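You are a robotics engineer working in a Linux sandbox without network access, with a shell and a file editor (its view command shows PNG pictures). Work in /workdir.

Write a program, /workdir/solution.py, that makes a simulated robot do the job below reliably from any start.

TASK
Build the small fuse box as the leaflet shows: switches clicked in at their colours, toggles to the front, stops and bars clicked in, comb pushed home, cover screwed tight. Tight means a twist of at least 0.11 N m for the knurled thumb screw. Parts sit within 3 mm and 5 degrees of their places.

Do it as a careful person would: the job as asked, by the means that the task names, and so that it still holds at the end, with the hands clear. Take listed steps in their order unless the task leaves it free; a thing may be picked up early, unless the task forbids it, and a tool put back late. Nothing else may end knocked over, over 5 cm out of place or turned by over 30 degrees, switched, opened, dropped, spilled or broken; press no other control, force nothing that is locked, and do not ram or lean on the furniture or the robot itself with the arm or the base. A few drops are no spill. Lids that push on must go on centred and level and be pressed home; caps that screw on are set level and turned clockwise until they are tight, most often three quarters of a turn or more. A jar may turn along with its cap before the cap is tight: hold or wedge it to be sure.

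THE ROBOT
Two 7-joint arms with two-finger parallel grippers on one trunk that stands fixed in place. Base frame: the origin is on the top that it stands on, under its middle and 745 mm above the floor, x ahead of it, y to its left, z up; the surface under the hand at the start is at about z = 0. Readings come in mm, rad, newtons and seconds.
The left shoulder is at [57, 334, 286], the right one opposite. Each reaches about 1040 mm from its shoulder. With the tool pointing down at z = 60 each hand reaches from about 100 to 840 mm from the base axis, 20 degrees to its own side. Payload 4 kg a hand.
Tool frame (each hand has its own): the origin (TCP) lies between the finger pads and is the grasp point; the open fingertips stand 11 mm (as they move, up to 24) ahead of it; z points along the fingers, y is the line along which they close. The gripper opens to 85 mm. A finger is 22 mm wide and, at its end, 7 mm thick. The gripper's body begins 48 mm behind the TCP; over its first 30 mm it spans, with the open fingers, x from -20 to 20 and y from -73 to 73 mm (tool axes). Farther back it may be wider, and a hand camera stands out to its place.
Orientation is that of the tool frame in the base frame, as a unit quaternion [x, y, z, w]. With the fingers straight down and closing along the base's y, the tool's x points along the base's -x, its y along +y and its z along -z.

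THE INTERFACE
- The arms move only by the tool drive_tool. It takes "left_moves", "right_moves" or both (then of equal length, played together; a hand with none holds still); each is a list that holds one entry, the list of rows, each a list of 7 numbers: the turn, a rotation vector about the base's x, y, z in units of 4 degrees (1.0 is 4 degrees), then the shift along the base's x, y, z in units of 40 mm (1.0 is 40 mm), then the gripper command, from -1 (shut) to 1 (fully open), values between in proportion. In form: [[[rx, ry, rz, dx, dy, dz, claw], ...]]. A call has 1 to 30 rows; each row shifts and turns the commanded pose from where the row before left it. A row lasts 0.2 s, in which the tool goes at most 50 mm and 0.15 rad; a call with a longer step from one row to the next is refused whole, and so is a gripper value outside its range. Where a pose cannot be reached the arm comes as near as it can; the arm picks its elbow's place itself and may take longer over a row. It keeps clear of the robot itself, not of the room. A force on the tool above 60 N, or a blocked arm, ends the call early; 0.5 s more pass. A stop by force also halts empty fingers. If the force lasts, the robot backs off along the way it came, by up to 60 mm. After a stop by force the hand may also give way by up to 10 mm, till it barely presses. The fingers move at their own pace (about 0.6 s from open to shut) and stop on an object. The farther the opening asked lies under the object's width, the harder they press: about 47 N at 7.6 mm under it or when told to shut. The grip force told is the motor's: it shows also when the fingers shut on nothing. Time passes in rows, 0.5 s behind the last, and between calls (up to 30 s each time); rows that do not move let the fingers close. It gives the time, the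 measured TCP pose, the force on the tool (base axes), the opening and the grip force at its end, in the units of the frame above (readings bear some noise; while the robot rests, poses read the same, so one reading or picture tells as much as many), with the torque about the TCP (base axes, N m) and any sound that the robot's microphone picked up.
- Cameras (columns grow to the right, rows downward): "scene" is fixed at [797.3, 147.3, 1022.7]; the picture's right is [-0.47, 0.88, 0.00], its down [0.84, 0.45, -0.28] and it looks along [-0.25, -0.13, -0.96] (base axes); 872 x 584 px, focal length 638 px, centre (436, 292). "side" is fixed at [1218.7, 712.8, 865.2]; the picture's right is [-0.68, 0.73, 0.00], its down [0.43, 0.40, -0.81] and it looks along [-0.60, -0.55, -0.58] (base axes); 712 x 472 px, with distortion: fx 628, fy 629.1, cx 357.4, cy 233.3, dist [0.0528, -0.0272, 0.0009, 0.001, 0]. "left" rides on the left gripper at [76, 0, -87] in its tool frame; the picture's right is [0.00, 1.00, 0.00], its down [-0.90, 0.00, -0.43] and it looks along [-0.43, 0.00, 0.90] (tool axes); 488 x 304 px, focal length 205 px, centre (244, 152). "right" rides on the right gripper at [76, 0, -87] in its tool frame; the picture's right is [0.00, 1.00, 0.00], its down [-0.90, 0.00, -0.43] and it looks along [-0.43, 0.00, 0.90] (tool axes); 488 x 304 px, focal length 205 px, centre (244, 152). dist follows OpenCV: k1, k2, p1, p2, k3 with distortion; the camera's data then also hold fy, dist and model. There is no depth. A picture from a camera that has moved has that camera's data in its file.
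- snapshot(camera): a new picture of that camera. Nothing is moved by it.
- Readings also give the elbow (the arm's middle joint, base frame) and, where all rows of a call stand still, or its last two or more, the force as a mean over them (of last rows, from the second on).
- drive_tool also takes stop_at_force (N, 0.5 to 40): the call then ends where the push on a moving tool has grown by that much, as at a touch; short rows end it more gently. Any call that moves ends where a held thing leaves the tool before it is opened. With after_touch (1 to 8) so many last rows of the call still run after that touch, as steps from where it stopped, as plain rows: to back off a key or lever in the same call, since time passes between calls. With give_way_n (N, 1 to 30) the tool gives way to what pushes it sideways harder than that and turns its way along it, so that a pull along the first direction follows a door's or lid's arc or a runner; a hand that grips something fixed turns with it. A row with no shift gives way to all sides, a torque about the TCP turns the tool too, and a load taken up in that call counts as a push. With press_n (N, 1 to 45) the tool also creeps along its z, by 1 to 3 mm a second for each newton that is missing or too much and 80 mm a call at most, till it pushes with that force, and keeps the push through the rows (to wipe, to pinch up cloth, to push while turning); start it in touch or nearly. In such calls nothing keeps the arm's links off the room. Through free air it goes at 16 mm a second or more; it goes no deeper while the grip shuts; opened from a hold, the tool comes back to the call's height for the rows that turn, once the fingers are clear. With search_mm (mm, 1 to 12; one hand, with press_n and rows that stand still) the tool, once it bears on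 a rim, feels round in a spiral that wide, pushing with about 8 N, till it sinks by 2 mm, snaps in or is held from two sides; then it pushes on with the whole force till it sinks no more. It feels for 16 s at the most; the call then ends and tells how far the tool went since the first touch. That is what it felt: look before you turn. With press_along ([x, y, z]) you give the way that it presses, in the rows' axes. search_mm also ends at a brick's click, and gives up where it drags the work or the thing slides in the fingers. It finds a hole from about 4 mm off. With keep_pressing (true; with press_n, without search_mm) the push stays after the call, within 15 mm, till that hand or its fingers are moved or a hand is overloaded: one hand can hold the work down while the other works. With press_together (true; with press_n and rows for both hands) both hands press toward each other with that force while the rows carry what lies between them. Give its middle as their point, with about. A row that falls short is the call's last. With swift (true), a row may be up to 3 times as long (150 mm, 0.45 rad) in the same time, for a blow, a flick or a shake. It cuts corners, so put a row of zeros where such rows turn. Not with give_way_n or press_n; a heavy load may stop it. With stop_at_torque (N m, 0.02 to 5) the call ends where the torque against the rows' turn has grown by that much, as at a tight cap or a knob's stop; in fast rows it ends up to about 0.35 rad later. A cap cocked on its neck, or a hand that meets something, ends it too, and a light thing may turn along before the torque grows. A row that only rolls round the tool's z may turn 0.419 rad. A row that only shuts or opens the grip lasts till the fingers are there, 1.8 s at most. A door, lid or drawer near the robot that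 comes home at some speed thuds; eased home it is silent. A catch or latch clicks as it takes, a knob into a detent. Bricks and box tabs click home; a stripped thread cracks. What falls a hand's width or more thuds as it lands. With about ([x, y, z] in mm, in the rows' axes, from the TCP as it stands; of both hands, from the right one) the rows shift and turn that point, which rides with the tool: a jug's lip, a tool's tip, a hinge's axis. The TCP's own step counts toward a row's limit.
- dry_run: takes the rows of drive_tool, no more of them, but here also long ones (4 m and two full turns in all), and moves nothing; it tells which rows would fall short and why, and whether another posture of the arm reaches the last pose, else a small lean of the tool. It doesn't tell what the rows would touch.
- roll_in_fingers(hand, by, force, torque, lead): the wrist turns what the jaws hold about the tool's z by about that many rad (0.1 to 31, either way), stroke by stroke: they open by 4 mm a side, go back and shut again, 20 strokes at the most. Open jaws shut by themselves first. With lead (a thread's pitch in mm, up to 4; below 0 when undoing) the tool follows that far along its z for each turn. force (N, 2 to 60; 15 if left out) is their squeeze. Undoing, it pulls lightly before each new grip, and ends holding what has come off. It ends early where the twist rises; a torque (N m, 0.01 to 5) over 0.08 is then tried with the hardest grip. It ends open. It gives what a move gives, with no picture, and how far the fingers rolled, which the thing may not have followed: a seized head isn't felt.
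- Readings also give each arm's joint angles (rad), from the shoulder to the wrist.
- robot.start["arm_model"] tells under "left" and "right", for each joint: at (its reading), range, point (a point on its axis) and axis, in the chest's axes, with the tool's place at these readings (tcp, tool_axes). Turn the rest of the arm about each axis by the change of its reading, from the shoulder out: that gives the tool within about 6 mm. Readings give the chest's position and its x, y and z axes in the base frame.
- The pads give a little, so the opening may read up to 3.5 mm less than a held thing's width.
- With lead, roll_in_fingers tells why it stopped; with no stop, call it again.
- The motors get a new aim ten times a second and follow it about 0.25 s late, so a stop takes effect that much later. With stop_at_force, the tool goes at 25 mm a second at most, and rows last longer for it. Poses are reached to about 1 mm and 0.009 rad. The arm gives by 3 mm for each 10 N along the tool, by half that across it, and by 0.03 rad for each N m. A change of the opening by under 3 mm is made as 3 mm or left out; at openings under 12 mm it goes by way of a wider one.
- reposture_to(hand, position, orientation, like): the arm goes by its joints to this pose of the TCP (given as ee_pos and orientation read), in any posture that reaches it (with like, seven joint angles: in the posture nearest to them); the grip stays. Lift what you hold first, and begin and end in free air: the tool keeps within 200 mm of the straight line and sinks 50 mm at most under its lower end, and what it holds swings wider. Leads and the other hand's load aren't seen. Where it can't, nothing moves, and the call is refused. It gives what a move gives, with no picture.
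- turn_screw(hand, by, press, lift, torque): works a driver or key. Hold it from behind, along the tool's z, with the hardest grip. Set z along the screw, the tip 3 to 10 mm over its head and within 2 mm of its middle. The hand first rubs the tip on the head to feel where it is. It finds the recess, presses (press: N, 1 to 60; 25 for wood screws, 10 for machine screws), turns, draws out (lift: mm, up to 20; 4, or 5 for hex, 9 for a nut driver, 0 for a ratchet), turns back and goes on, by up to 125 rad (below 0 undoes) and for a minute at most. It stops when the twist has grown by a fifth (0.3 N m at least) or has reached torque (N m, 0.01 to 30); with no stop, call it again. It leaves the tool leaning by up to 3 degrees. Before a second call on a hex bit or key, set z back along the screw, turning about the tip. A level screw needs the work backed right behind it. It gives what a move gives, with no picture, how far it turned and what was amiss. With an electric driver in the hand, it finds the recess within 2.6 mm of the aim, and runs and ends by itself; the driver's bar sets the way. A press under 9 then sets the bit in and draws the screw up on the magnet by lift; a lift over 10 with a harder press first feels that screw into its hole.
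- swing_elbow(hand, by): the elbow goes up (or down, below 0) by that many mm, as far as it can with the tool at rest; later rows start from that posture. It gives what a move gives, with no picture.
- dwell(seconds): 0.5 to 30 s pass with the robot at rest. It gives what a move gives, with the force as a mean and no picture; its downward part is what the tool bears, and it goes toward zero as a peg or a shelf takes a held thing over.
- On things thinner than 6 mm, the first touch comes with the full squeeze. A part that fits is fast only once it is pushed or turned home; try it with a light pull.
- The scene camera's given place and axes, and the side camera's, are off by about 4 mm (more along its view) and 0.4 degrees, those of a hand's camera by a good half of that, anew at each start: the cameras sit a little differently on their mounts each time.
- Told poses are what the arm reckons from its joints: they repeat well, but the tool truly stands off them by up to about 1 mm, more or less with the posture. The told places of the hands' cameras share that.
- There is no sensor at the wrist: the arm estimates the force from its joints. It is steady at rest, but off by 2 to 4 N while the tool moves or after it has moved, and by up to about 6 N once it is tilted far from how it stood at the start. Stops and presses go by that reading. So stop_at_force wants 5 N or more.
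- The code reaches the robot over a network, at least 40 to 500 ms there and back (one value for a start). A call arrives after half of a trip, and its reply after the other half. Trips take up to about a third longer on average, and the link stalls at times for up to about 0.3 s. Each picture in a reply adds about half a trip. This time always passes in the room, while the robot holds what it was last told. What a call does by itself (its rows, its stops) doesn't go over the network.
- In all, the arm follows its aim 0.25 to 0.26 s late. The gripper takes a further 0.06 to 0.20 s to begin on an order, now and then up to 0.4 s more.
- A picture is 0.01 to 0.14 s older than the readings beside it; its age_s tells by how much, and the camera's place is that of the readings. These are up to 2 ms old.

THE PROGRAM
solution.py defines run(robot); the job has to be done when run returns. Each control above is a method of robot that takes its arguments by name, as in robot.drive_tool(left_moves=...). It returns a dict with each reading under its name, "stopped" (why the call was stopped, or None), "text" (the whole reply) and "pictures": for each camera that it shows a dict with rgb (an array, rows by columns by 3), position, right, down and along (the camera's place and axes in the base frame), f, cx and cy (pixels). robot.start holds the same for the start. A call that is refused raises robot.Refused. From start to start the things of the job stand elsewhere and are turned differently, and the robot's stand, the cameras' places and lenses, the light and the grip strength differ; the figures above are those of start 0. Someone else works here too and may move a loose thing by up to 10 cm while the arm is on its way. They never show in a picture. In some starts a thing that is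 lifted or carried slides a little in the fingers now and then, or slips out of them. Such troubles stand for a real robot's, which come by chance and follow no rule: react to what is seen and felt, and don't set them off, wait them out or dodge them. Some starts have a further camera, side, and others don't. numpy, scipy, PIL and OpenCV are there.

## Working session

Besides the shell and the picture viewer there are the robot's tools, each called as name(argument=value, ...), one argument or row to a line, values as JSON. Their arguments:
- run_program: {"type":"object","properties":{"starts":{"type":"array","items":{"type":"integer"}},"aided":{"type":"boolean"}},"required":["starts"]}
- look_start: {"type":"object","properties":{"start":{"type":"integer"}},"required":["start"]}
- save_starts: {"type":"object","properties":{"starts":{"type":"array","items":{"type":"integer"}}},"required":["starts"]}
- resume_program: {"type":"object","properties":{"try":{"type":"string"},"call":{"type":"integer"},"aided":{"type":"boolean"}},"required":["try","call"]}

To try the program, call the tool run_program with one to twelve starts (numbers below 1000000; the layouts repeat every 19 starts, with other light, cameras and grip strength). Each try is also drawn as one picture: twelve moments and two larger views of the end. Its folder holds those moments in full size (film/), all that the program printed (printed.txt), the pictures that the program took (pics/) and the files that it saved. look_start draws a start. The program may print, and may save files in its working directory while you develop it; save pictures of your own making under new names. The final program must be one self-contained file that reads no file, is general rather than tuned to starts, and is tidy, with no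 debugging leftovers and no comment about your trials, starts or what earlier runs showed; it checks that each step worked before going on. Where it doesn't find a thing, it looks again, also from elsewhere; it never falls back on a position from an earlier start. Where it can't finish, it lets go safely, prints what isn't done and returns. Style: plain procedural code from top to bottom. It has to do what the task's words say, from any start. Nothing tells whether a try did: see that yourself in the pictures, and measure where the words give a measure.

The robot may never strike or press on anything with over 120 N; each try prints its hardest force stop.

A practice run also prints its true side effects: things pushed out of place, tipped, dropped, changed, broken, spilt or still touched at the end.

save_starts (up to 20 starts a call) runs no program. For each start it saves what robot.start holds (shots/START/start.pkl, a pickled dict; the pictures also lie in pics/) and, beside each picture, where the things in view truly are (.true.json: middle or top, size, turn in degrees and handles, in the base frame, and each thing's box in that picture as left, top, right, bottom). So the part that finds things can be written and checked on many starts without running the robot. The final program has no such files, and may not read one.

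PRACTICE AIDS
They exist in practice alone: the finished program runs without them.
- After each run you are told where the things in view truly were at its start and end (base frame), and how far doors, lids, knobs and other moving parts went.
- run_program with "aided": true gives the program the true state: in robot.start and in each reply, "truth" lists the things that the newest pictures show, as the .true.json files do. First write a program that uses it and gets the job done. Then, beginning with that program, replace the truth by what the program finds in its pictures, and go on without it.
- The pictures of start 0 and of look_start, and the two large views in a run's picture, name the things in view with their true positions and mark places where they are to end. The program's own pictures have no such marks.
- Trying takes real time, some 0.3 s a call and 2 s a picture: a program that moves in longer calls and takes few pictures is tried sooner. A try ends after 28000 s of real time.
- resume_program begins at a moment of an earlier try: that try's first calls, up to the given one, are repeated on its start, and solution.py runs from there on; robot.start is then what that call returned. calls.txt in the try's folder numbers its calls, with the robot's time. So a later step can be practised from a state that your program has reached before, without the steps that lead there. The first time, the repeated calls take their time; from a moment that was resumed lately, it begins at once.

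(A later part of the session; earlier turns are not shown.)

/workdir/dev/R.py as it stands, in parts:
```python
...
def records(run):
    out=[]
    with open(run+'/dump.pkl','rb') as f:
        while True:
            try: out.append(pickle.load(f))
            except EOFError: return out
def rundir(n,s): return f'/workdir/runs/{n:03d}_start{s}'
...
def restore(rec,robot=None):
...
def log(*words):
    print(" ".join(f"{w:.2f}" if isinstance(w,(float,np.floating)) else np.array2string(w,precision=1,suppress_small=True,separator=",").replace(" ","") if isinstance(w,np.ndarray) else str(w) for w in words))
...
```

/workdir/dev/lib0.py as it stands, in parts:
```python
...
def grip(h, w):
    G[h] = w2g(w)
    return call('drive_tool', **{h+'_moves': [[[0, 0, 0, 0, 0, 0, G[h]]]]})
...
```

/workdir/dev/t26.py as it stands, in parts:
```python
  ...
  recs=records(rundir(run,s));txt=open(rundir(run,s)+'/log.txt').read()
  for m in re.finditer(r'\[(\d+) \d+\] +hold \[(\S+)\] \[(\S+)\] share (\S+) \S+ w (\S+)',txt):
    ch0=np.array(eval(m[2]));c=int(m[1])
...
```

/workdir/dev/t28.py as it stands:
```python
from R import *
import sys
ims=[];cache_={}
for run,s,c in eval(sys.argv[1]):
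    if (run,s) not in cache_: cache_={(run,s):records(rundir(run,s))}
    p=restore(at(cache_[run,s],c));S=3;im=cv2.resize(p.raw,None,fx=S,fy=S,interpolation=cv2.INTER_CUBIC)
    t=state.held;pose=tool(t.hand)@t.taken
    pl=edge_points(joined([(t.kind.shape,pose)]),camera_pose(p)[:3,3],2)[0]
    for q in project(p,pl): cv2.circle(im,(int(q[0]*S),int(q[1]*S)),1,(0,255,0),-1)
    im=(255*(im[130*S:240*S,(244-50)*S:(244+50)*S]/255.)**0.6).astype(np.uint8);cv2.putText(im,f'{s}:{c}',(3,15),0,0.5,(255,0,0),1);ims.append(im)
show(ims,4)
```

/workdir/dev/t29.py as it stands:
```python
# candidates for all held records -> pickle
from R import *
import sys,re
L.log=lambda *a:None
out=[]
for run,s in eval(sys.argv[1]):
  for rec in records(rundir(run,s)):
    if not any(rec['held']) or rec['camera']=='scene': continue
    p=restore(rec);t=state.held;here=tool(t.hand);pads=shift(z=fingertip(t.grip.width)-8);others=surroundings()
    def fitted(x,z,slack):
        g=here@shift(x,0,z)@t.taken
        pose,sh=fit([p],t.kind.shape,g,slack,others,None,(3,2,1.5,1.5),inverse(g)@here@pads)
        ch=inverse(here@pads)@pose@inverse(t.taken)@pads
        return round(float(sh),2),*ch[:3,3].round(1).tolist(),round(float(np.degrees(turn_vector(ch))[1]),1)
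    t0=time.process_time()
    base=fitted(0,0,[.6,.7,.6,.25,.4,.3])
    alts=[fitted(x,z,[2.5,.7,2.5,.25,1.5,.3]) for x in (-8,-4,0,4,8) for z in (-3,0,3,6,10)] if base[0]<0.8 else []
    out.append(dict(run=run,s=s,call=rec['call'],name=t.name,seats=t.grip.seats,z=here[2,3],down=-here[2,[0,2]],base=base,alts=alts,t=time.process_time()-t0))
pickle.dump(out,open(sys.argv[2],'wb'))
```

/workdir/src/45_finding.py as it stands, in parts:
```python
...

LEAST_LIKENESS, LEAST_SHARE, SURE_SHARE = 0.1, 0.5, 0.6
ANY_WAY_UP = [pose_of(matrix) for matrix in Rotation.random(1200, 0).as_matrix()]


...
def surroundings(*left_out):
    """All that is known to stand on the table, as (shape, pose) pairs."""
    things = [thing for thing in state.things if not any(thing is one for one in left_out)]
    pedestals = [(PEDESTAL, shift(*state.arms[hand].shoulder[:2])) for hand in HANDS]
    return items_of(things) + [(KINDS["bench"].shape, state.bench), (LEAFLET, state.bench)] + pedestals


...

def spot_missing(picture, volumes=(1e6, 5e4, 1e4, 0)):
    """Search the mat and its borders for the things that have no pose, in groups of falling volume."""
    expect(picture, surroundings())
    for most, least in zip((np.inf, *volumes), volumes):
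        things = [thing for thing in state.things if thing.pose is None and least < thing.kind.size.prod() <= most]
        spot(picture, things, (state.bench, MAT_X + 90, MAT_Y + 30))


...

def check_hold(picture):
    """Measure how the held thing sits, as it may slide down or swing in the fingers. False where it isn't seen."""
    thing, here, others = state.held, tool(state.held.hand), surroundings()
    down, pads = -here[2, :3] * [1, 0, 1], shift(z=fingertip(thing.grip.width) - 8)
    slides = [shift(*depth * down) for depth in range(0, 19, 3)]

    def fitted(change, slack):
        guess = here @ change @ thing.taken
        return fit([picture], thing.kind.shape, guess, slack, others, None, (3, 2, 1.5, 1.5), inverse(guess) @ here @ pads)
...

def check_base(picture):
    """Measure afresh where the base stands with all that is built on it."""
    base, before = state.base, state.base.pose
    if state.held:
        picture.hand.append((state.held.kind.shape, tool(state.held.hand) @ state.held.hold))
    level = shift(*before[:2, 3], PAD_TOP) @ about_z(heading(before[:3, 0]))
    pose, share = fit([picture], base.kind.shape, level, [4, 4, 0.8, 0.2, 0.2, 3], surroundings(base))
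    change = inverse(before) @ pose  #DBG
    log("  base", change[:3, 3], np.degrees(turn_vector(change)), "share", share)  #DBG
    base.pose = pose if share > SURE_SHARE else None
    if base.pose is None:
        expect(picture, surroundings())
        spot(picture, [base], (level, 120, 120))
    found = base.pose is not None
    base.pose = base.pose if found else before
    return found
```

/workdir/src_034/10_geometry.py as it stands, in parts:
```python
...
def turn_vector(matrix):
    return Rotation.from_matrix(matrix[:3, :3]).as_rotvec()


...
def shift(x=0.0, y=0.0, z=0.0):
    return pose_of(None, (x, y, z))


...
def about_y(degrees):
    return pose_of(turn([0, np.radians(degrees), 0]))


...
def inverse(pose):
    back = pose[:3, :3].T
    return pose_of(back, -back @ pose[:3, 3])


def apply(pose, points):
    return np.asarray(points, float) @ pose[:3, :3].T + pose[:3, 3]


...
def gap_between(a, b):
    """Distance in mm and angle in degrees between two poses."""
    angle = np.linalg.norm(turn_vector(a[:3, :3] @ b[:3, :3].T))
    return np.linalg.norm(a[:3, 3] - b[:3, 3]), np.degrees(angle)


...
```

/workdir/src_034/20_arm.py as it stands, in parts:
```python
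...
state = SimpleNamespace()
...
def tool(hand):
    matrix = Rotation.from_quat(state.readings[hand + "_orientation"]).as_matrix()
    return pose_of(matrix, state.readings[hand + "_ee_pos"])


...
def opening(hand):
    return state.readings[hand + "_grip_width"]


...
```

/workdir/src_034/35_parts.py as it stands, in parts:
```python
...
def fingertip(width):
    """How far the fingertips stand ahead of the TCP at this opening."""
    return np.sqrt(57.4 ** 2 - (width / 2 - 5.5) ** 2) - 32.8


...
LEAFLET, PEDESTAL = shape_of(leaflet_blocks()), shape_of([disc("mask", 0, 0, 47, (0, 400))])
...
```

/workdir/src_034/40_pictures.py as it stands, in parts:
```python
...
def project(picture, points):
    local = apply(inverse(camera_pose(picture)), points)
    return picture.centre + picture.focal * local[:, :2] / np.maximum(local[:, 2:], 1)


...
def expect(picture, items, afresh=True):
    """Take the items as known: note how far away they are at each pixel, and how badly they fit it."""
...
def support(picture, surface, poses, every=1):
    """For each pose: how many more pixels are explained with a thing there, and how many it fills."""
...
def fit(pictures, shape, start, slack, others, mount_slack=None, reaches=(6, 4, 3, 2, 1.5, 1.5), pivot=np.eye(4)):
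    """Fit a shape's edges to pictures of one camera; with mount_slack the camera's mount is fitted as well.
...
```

```bash
cd /workdir && cat dev/resume.py; ls dev | tr '\n' ' '; sed -n 1,60p runs/034_start41/log.txt | grep -v "spot\|rests" | cut -c1-140 | sed -n 1,45p; pgrep -af t29
```

```text
def _restore(robot):
    import glob
    want, best = robot.start, (1e9,)
    for d in sorted(glob.glob(f"/workdir/runs/{TEST['resume']:03d}_*")):
        with open(d + '/dump.pkl', 'rb') as f:
            try:
                while True:
                    rec = pickle.load(f)
                    r = rec['readings']
                    miss = abs(r['clock'] - want['clock']) + sum(np.abs(np.subtract(r[h + '_ee_pos'], want[h + '_ee_pos'])).sum() for h in HANDS)
                    if miss < best[0]: best = (miss, d, rec)
            except EOFError:
                pass
    print('record', best[0], best[1], best[2]['call'], best[2]['readings']['clock'], want['clock'])
    return best[1:]

def resume(robot):
    d, rec = _restore(robot)
    robot.start['arm_model'] = pickle.load(open('/workdir/shots/%d/start.pkl' % (int(d.split('start')[-1]) % 19), 'rb'))['arm_model']
    take_over(robot)
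    state.calls = rec['call']
    state.mount, state.mat_tones, state.bench, state.lens = dict(rec['mount']), dict(rec['mat_tones']), rec['bench'], rec['lens']
    state.width, state.aim, state.built = dict(rec['width']), dict(rec['aim']), list(rec['built'])
    state.things = [SimpleNamespace(**t, kind=KINDS[t['name']], views=[]) for t in rec['things']]
    state.base = state.things[0]
    for t in state.things:
        if hasattr(t, 'grip'): t.grip = min(t.kind.grips, key=lambda g: np.abs(g.pose - t.grip.pose).sum())
    state.held = ([t for t, h in zip(state.things, rec['held']) if h] + [None])[0]
    if state.built:
        state.base.kind = built_kind(KINDS['base'].blocks + [(seat @ p, *r) for n, seat in state.built for p, *r in KINDS[n].blocks])
    log('resumed', d, len(state.built))
    if 'experiment' in TEST:
        exec(open('/workdir/dev/' + TEST['experiment']).read(), globals())
        return experiment()
    done = len(state.built)
    while done < TEST.get('until', len(STEPS)) and install(*STEPS[done]):
        done += 1
    log('END', done, 'cpu', time.process_time())
    for hand in HANDS:
        park(hand)
    look('scene')
D.py L.py R.py V.py __pycache__ both.sh bundle.py cal.pkl dims.pkl dims.py kin.py lib0.py lint.py mounts.pkl pn.py resume.py src_old stats.py sum.py t1.py t10.py t11.py t12.py t13.py t14.py t15.py t16.py t17.py t18.py t19.py t2.py t20.py t21.py t22.py t23.py t24.py t25.py t26.py t27.py t28.py t29.py t3.py t30.py t4.py t5.py t6.py t7.py t8.py t9.py test.txt tones.pkl x_comb.py x_ref.py x_rel.py [18 50] calibrated right [-1.,2.6,-2.6] [0.,0.1,0.1] share 0.83 base [502.3,-20.,11.1] 133.23
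[33 90] calibrated left [0.2,-0.6,-2.1] [-0.2,0.2,0.1] share 0.84 base [503.5,-21.1,11.1] 133.11
[33 90] scene correction [6.6,7.3,-0.]
[33 90] ready: missing ['holder']
[33 90] ===== red switch cpu 9.94 MB 185
[33 90] plan left cost 0.50 grip 45 True tool [667.8,147.3,192.5] -135.02 lean 0.08
[38 104] plan left cost 0.01 grip 45 True tool [666.9,146.6,192.5] -134.85 lean 0.08
[43 113]   near [-0.1,0.2,-0.1] 0.06 share 0.91 wide 61
[48 121]   gripped 45.10 F [1.3,0.4,0.9] err [-0.5,0.1,0.6]
[50 125]   hold [-0.2,-0.8,-0.1] [0.,-0.3,0.1] share 0.83 [82,83,26,19,20,15,14] w 44.80
[55 136]   hold [0.1,0.5,1.8] [-0.,-0.,-0.1] share 0.76 [71,76,37,24,23,22,16] w 44.80
[55 136]   base [0.1,-0.2,-0.1] [-0.1,-0.,-0.1] share 0.78
[60 145]   base [0.1,0.3,0.3] [-0.,0.,0.] share 0.80
[60 145]   lined up [-0.4,-0.1,0.4] 0.06
[64 151]   down [-0.6,-0.2,1.2] [-0.5,-1.1,1.2]
[70 156]   * drive_tool None ['snap'] 
[70 157]   push -107.6:1 -105.3:4 -105.2:10 -105.1:16 -105.0:21 -105.0:25 -103.9:29 ['snap'] [-4.4,2.7,28.9]
[74 163]   base [-0.5,-0.1,-0.7] [0.,0.,0.1] share 0.85
[74 163]   sits [0.1,0.1,-0.] 0.26 share 0.78
[74 163] ===== dark switch cpu 12.77 MB 185
[74 163] plan left cost 0.65 grip 45 True tool [715.9,195.2,192.5] -134.46 lean 0.08
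[79 174] plan left cost 0.14 grip 45 True tool [715.,194.9,192.5] -134.83 lean 0.08
[85 184]   near [0.2,0.1,-0.1] 0.27 share 0.94 wide 61
[88 190]   gripped 44.80 F [1.1,-0.4,0.7] err [0.4,0.1,0.6]
[90 193]   hold [-0.1,-0.4,-0.3] [-0.1,-0.1,0.1] share 0.79 [79,78,19,17,13,12,10] w 44.80
[93 202]   swung? 0.80 0.34 0.39 0.05 0.19
[93 202]   hold [1.6,-0.2,-0.3] [-0.,-0.3,-0.] share 0.80 [58,60,42,17,17,14,13] w 44.80
[93 202]   base [0.,-0.2,0.4] [0.,-0.1,-0.] share 0.77
[98 212]   base [0.4,0.3,0.2] [0.,-0.,-0.] share 0.77
[98 212]   lined up [-0.5,0.1,0.1] 0.05
[100 216]   down [0.2,-0.2,1.1] [0.5,1.3,0.2]
[107 222]   * drive_tool None ['snap'] 
[107 223]   push -105.1:0 -105.0:6 -104.9:12 -104.9:17 -104.8:23 -104.7:28 -104.7:34 -103.7:38 ['snap'] [-3.6,3.6,38.2]
[111 229]   base [-0.7,-0.3,-0.5] [-0.,0.2,0.1] share 0.83
[111 229]   sits [-0.2,-0.,-0.] 0.10 share 0.78
[111 229] ===== orange switch cpu 16.23 MB 185
[111 229] plan left cost 0.50 grip 45 True tool [544.9,190.7,192.5] -135.03 lean 0.08
[116 240] plan left cost 0.01 grip 45 True tool [544.6,189.6,192.5] -135.00 lean 0.08
[122 250]   near [-0.,0.5,-0.1] 0.30 share 0.92 wide 61
[127 258]   gripped 44.80 F [0.8,-1.,0.7] err [-0.5,0.5,-0.5]
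[129 261]   hold [-0.2,-0.5,1.3] [0.1,-0.1,0.1] share 0.77 [74,76,24,17,14,10,10] w 44.80
[134 273]   hold [-0.1,0.1,-0.1] [-0.1,-0.1,0.] share 0.78 [77,79,29,24,21,18,14] w 44.80
[134 273]   base [0.3,0.1,0.3] [0.,-0.1,-0.] share 0.74
[139 282]   base [-0.4,0.3,0.4] [0.,0.1,-0.1] share 0.79
[139 282]   lined up [-0.,-0.3,0.4] 0.16
```

```bash
cd /workdir && pkill -f t29.py; python - <<'E'
import re
f='src/45_finding.py';s=open(f).read()
a=s.index('def check_hold');b=s.index('def check_base')
new='''def likely_changes(picture, pads):
    """The few slides and swings about the pads that would best explain how the held thing looks."""
    thing, found = state.held, []
    changes = np.array([shift(x, 0, z) @ pads @ about_y(angle) @ inverse(pads)
                        for x in range(-9, 10, 3) for z in range(-3, 19, 3) for angle in np.arange(-60, 61, 2.5)])
    changes = changes[np.argsort(-support(picture, thing.kind.surface, tool(thing.hand) @ changes @ thing.taken, 3)[0])]
    while len(found) < 4:
        found.append(changes[0])
        changes = changes[(np.abs(changes @ pads - changes[0] @ pads) > [0.15, 0.15, 0.15, 4]).any(axis=(1, 2))]
    return found


def check_hold(picture):
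    """Measure how the held thing sits, as it may slide or swing in the fingers.

    False where it isn't seen, or where it has slid and is too slim for one camera to tell which way.
    """
    thing, here, pads = state.held, tool(state.held.hand), shift(z=fingertip(state.held.grip.width) - 8)
    others, taken = [item for item in surroundings() if item[0] is not LEAFLET], here @ thing.taken

    def fitted(change, slack):
        guess = here @ change @ thing.taken
        pivot = inverse(guess) @ here @ pads
        return fit([picture], thing.kind.shape, guess, slack, others, None, (3, 2, 1.5, 1.5), pivot)

    fits = [fitted(np.eye(4), [0.4, 0.7, 0.7, 0.25, 0.3, 0.3])]
    if fits[0][1] < 0.7:
        expect(picture, others)
        slides = [shift(z=z) for z in (0, 3, 6, 10, 14)] + [shift(x=x) for x in (-6, -3, 3, 6)]
        fits += [fitted(change, [1.5, 0.7, 1.5, 0.25, 3, 0.3]) for change in slides + likely_changes(picture, pads)]
    worth = [share - 0.004 * sum(gap_between(pose, taken)) for pose, share in fits]
    pose, share = fits[np.argmax(worth) if max(worth) > worth[0] + 0.15 else 0]
    rows = [project(picture, apply(place, thing.kind.outline))[:, 1] for place in (pose, taken)]
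    slim, slid = thing.kind.size.prod() < SLIM, np.median(np.abs(rows[0] - rows[1])) > 2.5
    change = inverse(here) @ pose @ inverse(thing.taken)  #DBG
    log("  hold", change[:3, 3], np.degrees(turn_vector(change)), "share", share, "firm", fits[0][1], "px", np.median(np.abs(rows[0] - rows[1])), "SLID" * int(slid), "w", opening(thing.hand))  #DBG
    if share > LEAST_SHARE:
        thing.hold = inverse(here) @ (fits[0][0] if slim and not slid else pose)
    return share > LEAST_SHARE and not (slim and slid)


'''
s=s[:a]+new+s[b:]
s=s.replace("LEAST_LIKENESS, LEAST_SHARE, SURE_SHARE = 0.1, 0.5, 0.6\n","LEAST_LIKENESS, LEAST_SHARE, SURE_SHARE = 0.1, 0.5, 0.6\nSLIM = 5e4  # mm3 of the box round a thing\n")
s=s.replace("volumes=(1e6, 5e4, 1e4, 0)","volumes=(1e6, SLIM, 1e4, 0)")
open(f,'w').write(s)
E
cd dev; cat > t19.py <<'E'
# check_hold on all held records at which it is called
from R import *
import sys,L,re
for run,s in eval(sys.argv[1]):
    calls={int(c) for c in re.findall(r'\[(\d+) \d+\] +hold',open(rundir(run,s)+'/log.txt').read())}
    for rec in records(rundir(run,s)):
        if rec['call'] not in calls or not any(rec['held']): continue
        p=restore(rec); t=state.held
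        print(run,s,rec['call'],t.name.replace(' ','_'),'S' if t.grip.seats else '-',end=' '); ok=L.check_hold(p); sys.stdout.flush()
E
time (python t19.py "[(34,38),(34,41),(34,42),(34,44),(24,8),(24,10),(24,0)]" >/tmp/a.txt & python t19.py "[(34,47),(34,51),(34,54),(34,56),(24,11),(24,1),(24,2)]" >/tmp/b.txt; wait); cat /tmp/a.txt /tmp/b.txt > /tmp/c.txt; wc -l /tmp/c.txt; awk '$10<0.58 || $12!=$10 || /SLID/' /tmp/c.txt | cut -c1-120
```

```text
518 /tmp/c.txt
34 38 815 screw -   hold [-0.1,-0.5,-0.2] [-0.,-0.,0.] share 0.54 firm 0.54 px 0.40  w 21.10
34 38 820 screw -   hold [0.1,-0.1,0.2] [-0.,0.,0.] share 0.33 firm 0.33 px 0.32  w 21.10
34 38 848 screw S   hold [0.1,-0.2,0.2] [0.,-0.,-0.] share 0.50 firm 0.50 px 0.31  w 21.70
34 41 93 dark_switch S   hold [1.8,-0.1,-0.4] [-0.,-0.5,-0.] share 0.79 firm 0.63 px 1.42  w 44.80
34 41 715 screw S   hold [-1.8,0.3,1.4] [0.,1.3,-0.] share 0.88 firm 0.65 px 0.39  w 21.10
34 41 948 screw S   hold [-0.,-0.4,0.] [0.,-0.,-0.] share 0.57 firm 0.57 px 0.03  w 21.10
34 42 191 yellow_switch S   hold [-0.7,-0.1,0.2] [-0.1,-1.,0.1] share 0.74 firm 0.57 px 1.37  w 45.20
34 42 351 purple_switch S   hold [0.3,0.7,2.8] [-0.,-1.,0.1] share 0.64 firm 0.43 px 1.87  w 44.80
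34 42 393 end_stop S   hold [0.4,-0.3,0.2] [0.,-2.5,-0.] share 0.95 firm 0.51 px 1.19  w 48.00
34 42 565 green_bar S   hold [-0.6,0.9,0.8] [-0.,-1.2,0.2] share 0.89 firm 0.66 px 0.92  w 8.00
34 42 676 cover S   hold [1.3,-0.3,-0.1] [0.,0.2,-0.2] share 0.67 firm 0.46 px 2.18  w 60.00
34 42 712 screw S   hold [4.8,-0.1,0.7] [-0.,-0.9,-0.] share 0.77 firm 0.02 px 6.68 SLID w 21.20
34 42 903 screw S   hold [4.7,-0.,0.6] [-0.,-0.9,-0.] share 0.67 firm 0.05 px 6.37 SLID w 21.20
34 42 1098 screw S   hold [4.8,-0.1,0.5] [-0.,-1.,-0.] share 0.70 firm 0.05 px 6.46 SLID w 21.20
34 42 1294 screw S   hold [4.4,0.2,0.2] [-0.,-1.,0.] share 0.76 firm 0.09 px 5.56 SLID w 21.20
34 44 412 end_stop S   hold [-0.2,0.2,-0.1] [-0.,-1.4,0.] share 0.95 firm 0.67 px 1.04  w 47.90
24 8 312 purple_switch S   hold [-0.1,0.8,0.1] [-0.1,-0.1,-0.] share 0.53 firm 0.53 px 0.17  w 44.90
24 8 390 end_stop S   hold [-1.2,0.8,1.5] [-0.1,-1.1,0.] share 0.96 firm 0.70 px 0.85  w 47.90
24 8 395 end_stop S   hold [-2.2,-0.2,1.8] [-0.,-1.9,0.] share 0.90 firm 0.56 px 2.36  w 47.90
24 10 353 end_stop S   hold [-2.2,0.4,2.2] [-0.,-0.8,-0.] share 0.94 firm 0.65 px 1.66  w 47.90
24 10 641 screw S   hold [-1.3,-0.,1.8] [-0.,1.4,0.] share 0.88 firm 0.65 px 0.68  w 21.70
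24 10 653 screw S   hold [-1.5,0.6,-0.7] [0.,1.5,-0.] share 0.85 firm 0.24 px 1.97  w 21.70
24 0 209 yellow_switch S   hold [1.1,-0.7,4.8] [-0.,-1.,-0.1] share 0.66 firm 0.28 px 4.30 SLID w 44.80
24 0 360 end_stop S   hold [-0.6,0.4,0.2] [0.,-1.7,-0.] share 1.00 firm 0.64 px 1.52  w 48.00
34 47 417 end_stop S   hold [-0.6,-0.7,-0.2] [0.,-1.5,-0.] share 0.95 firm 0.64 px 1.78  w 48.00
34 51 309 purple_switch S   hold [-0.6,-0.4,-0.4] [-0.,-0.3,0.] share 0.54 firm 0.54 px 1.29  w 44.80
34 51 384 end_stop S   hold [-1.3,0.4,1.8] [-0.,-0.3,0.] share 0.73 firm 0.54 px 0.57  w 48.10
34 51 394 end_stop S   hold [-0.1,0.2,0.2] [-0.,-1.5,0.] share 0.76 firm 0.57 px 0.85  w 48.10
34 51 428 end_stop -   hold [-0.1,0.6,5.9] [-0.,-1.8,-0.] share 0.93 firm 0.12 px 4.03 SLID w 48.10
34 51 518 end_stop -   hold [-0.8,-0.2,1.1] [0.,-1.4,-0.] share 0.89 firm 0.50 px 0.93  w 48.10
34 51 577 end_stop S   hold [0.7,0.3,1.4] [-0.,-2.6,-0.] share 0.72 firm 0.47 px 0.42  w 48.10
34 51 644 green_bar S   hold [-0.7,0.4,3.7] [-0.,-0.4,0.] share 0.88 firm 0.66 px 1.85  w 8.00
34 51 792 screw S   hold [-1.5,0.6,1.5] [-0.,-0.,-0.] share 0.83 firm 0.65 px 0.58  w 22.00
34 51 997 screw S   hold [-1.6,0.3,2.1] [-0.,-1.4,0.] share 0.78 firm 0.57 px 0.85  w 22.00
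34 54 277 purple_switch S   hold [0.1,0.4,0.4] [-0.,-0.,-0.] share 0.54 firm 0.54 px 0.36  w 44.80
34 54 353 end_stop S   hold [-1.3,0.3,1.7] [-0.,-1.,0.] share 0.76 firm 0.54 px 0.88  w 47.90
34 56 487 green_bar -   hold [-0.5,-0.1,0.5] [0.1,-3.3,-0.1] share 0.93 firm 0.68 px 0.97  w 80.00
34 56 656 screw S   hold [0.3,-0.,0.6] [-0.,-0.,0.] share 0.57 firm 0.57 px 0.93  w 21.10
24 11 236 orange_switch S   hold [-0.7,-0.,9.5] [-0.,-1.1,-0.] share 0.71 firm 0.16 px 5.50 SLID w 44.80
24 1 732 screw S   hold [-0.1,-0.3,-0.1] [0.,0.,-0.] share 0.50 firm 0.50 px 0.23  w 22.10
24 1 737 screw S   hold [0.1,-0.1,0.2] [-0.,0.,-0.] share 0.53 firm 0.53 px 0.33  w 22.10
24 1 740 screw S   hold [-0.1,-0.2,-0.2] [0.,-0.,-0.] share 0.54 firm 0.54 px 0.33  w 22.10
24 1 745 screw S   hold [-0.1,0.,0.4] [0.,0.6,0.] share 0.67 firm 0.49 px 0.58  w 22.10
24 2 94 dark_switch -   hold [-3.3,-0.2,0.9] [0.,0.5,-0.1] share 0.82 firm 0.46 px 2.65 SLID w 45.30
24 2 403 end_stop S   hold [-1.,0.9,0.1] [-0.,-1.1,-0.] share 0.75 firm 0.40 px 1.88  w 48.00
24 2 710 screw S   hold [-3.4,0.,-0.2] [0.,0.8,-0.] share 0.77 firm 0.26 px 4.15 SLID w 21.90
24 2 715 screw S   hold [-5.9,0.1,-2.6] [0.,13.3,-0.] share 0.83 firm 0.17 px 3.15 SLID w 21.90
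real	1m31.741s
user	3m1.585s
sys	0m0.496s
```

```bash
cd /workdir/dev && python t28.py "[(34,38,c) for c in (815,820,848)]+[(24,1,732),(24,2,710),(24,2,715),(24,10,653),(24,8,395)]"; grep -n "===== screw" -A60 ../runs/034_start38/log.txt | grep -v "stroke\|rests\|spot" | cut -c1-130 | tail -32
```

```text
265-[628 1242]   * drive_tool stopped in row 1 (right hand): the force on the tool changed by as much as was asked; the  [] 
266-[628 1243]   felt in [-0.5,-0.5,-0.9] [-0.1,-0.1,1.8]
267-[630 1246]   thread True [-0.6,-0.3,-1.] pulled [0.,0.1,0.] [1.7,-1.2,-6.4]
268-[639 1260]   base [0.1,-0.2,-0.2] [0.,0.,0.] share 0.84
269-[639 1260]   sits [0.5,0.1,-0.] 0.02 share 0.85
307-[797 1514]   base [1.,-0.8,0.1] [-0.,0.,0.1] share 0.76
308-[797 1514]   sits [0.4,0.1,-0.] 0.02 share 0.88
309:[797 1514] ===== screw cpu 73.75 MB 188
310-[797 1514] plan right cost 5.80 grip 22 False tool [602.1,-239.4,149.7] -1.32 lean 0.08
313-[802 1526] plan right cost 5.31 grip 22 False tool [600.9,-239.2,149.7] -1.27 lean 0.08
314-[808 1539]   near [-0.2,0.1,-0.] 0.36 share 0.77 wide 38
315-[813 1547]   gripped 21.10 F [-0.9,-0.6,1.5] err [-0.1,0.5,0.2]
316-[815 1550]   swung? 0.56 0.67 0.68 0.30 0.43
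317-[815 1550]   hold [-0.1,-0.5,-0.3] [-0.,-0.,0.] share 0.69 [53,30,18,24,12,1,10] w 21.10
318-[815 1550] put down at [437.,225.,19.4] 179.74 z row [0.,1.,0.] tool z [-0.,0.,-90.]
319-[820 1561]   swung? 0.39 0.55 0.52 0.45 0.40
320-[820 1561]   hold [-13.4,-0.4,11.3] [0.,25.4,0.] share 0.55 [36,27,22,18,29,14,5] w 21.10
321-[823 1572] plan left cost 3.15 grip 22 True tool [436.5,240.7,149.1] 89.74 lean 52.00
324-[832 1592] plan left cost 2.29 grip 22 True tool [436.4,247.7,149.1] 93.43 lean 52.00
325-[838 1602]   near [0.1,-0.7,0.] 1.25 share 0.89 wide 38
326-[841 1608]   gripped 21.70 F [0.6,0.9,2.3] err [-0.4,-0.5,0.1]
327-[843 1611]   hold [-0.1,0.1,-0.6] [-0.,0.,0.] share 0.76 [76,7,24,3,17,11,10] w 21.70
328-[848 1623]   swung? 0.50 0.08 0.56 0.61 0.33
329-[848 1623]   hold [0.,-0.2,0.2] [0.,-0.,-0.] share 0.65 [50,33,36,32,28,18,18] w 21.70
330-[848 1623]   base [-3.7,-1.6,0.6] [0.1,0.3,-1.] share 0.91
331-[853 1634]   base [0.3,0.5,-0.1] [0.,-0.,0.1] share 0.84
332-[853 1634]   lined up [-0.2,-0.7,-0.] 0.10
333-[857 1642]   feel 0.00 0.00 [0.3,0.2,2.8] [-2.5,0.4,3.4]
334-[858 1644]   felt in [-0.7,-0.6,-3.2] [-3.8,2.8,7.5]
335-[860 1647]   thread True [-2.4,6.2,-2.9] pulled [0.,0.2,0.1] [-0.1,-0.9,-6.8]
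336-[869 1662]   base [0.1,0.4,-0.7] [0.1,0.,0.2] share 0.83
337-[869 1662]   sits [-0.,-0.,-0.] 0.00 share 0.70
```

View /workdir/pics/v.png

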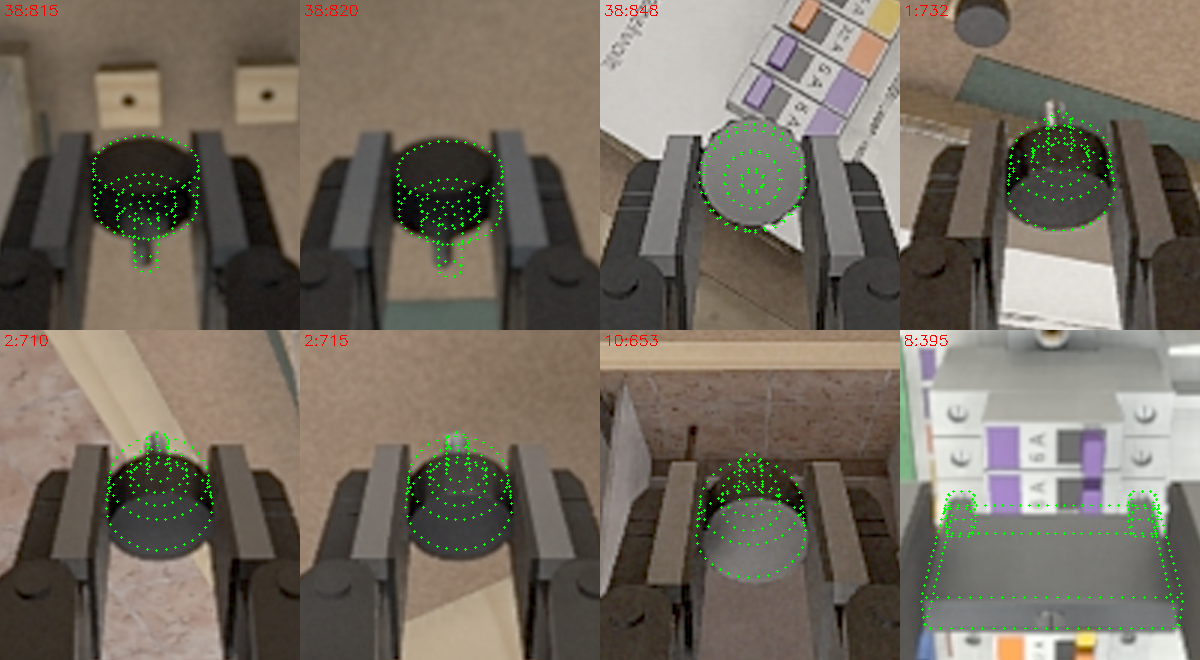

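```bash
cd /workdir && python dev/sum.py 34 | cut -c1-260; grep -h -B2 "thread True" runs/034_*/log.txt | grep "feel " | awk '{print $4,$5}' | sort | uniq -c; grep -h "  comb \[" runs/034_*/log.txt runs/024_*/log.txt | cut -c1-80
```

```text
38 covx2 scrs37 scrx2s38 | 628:scr:stopped END 16 cpu 89.31 
41 endx2 grex3 scrs38 scrx2s38 | 658:cov:inspect_[253.8 963:scr:stopped END 16 cpu 110.54 
42 darx2 grex2 covx2 scrx2f64s37 scrf2s38 | 539:gre:inspect_[519.2 539:gre:no_plan_0 615:com:stopped 650:cov:stopped 650:cov:DROPPED_cover_ 724:scr:thread_False_[ 733:scr:thread_False_[ 741:scr:thread_False_[ 748:scr:thread_False_[ 755:scr:thread_False_[ 764:s
44 endx2 blux3 grex2 scrs38 scrs38 | END 16 cpu 111.47 
47 endx2 grex2 scrs37 scrs37 | 652:scr:stopped END 16 cpu 92.10 
51 redx2 endx6 covx2 scrs37 scrs37 | 53:red:stopped 53:red:DROPPED_red_sw 399:end:stopped 399:end:DROPPED_end_st 448:end:stopped 448:end:DROPPED_end_st 807:scr:stopped END 16 cpu 130.16 
54 blux3 scrs37 scrs37 | 649:scr:stopped END 16 cpu 89.74 
56 endx2 grex2 covx2 scrs38 scrs37 | END 16 cpu 97.44 
switch 64 [0.64, 0.66, 0.66, 0.66, 0.68, 0.7, 0.72, 0.72, 0.72, 0.73]
stop 24 [0.0, 0.0, 0.0, 0.0, 0.0, 0.0, 0.0, 0.0, 0.67, 0.7]
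bar 16 [0.79, 0.81, 0.88, 0.9, 0.92, 0.92, 0.92, 0.92, 0.92, 0.94]
comb 8 [0.53, 0.81, 0.88, 0.93, 0.98, 0.99, 1.0, 1.0]
cover 8 [0.79, 0.8, 0.84, 0.91, 0.91, 0.95, 0.96, 0.96]
screw 32 [0.67, 0.7, 0.71, 0.75, 0.75, 0.75, 0.76, 0.77, 0.78, 0.78]
     10 0.00 0.00
[533 1049]   comb [0.2,-0.4,-0.2] [-0.3,2.,-0.5] []
[622 1179]   comb [2.3,2.9,-0.1] [5.3,4.8,-1.5] []
[629 1056]   comb [-0.6,-0.2,-0.6] [-2.4,1.7,1.] []
[622 1192]   comb [0.1,0.8,0.1] [3.,0.8,0.3] []
[580 900]   comb [-0.8,0.5,1.] [0.8,-1.9,0.8] []
[710 1226]   comb [-0.8,0.1,-0.6] [-1.6,-3.7,-0.2] []
[579 1126]   comb [0.2,0.1,-0.9] [0.2,-1.5,-0.3] []
[569 920]   comb [0.3,-0.1,-0.3] [3.1,-2.4,-0.3] []
[580 976]   comb [0.3,0.3,0.4] [0.6,4.9,-3.5] []
[631 972]   comb [0.,0.6,-0.1] [0.8,2.9,-1.] []
[577 999]   comb [-0.4,0.7,-0.] [-1.9,2.7,0.6] []
[528 948]   comb [0.2,0.8,-0.9] [0.6,2.9,0.7] []
[601 890]   comb [0.2,-0.3,0.6] [1.6,1.,1.] []
[532 915]   comb [-0.5,0.1,0.5] [-1.9,0.3,-0.2] []
```

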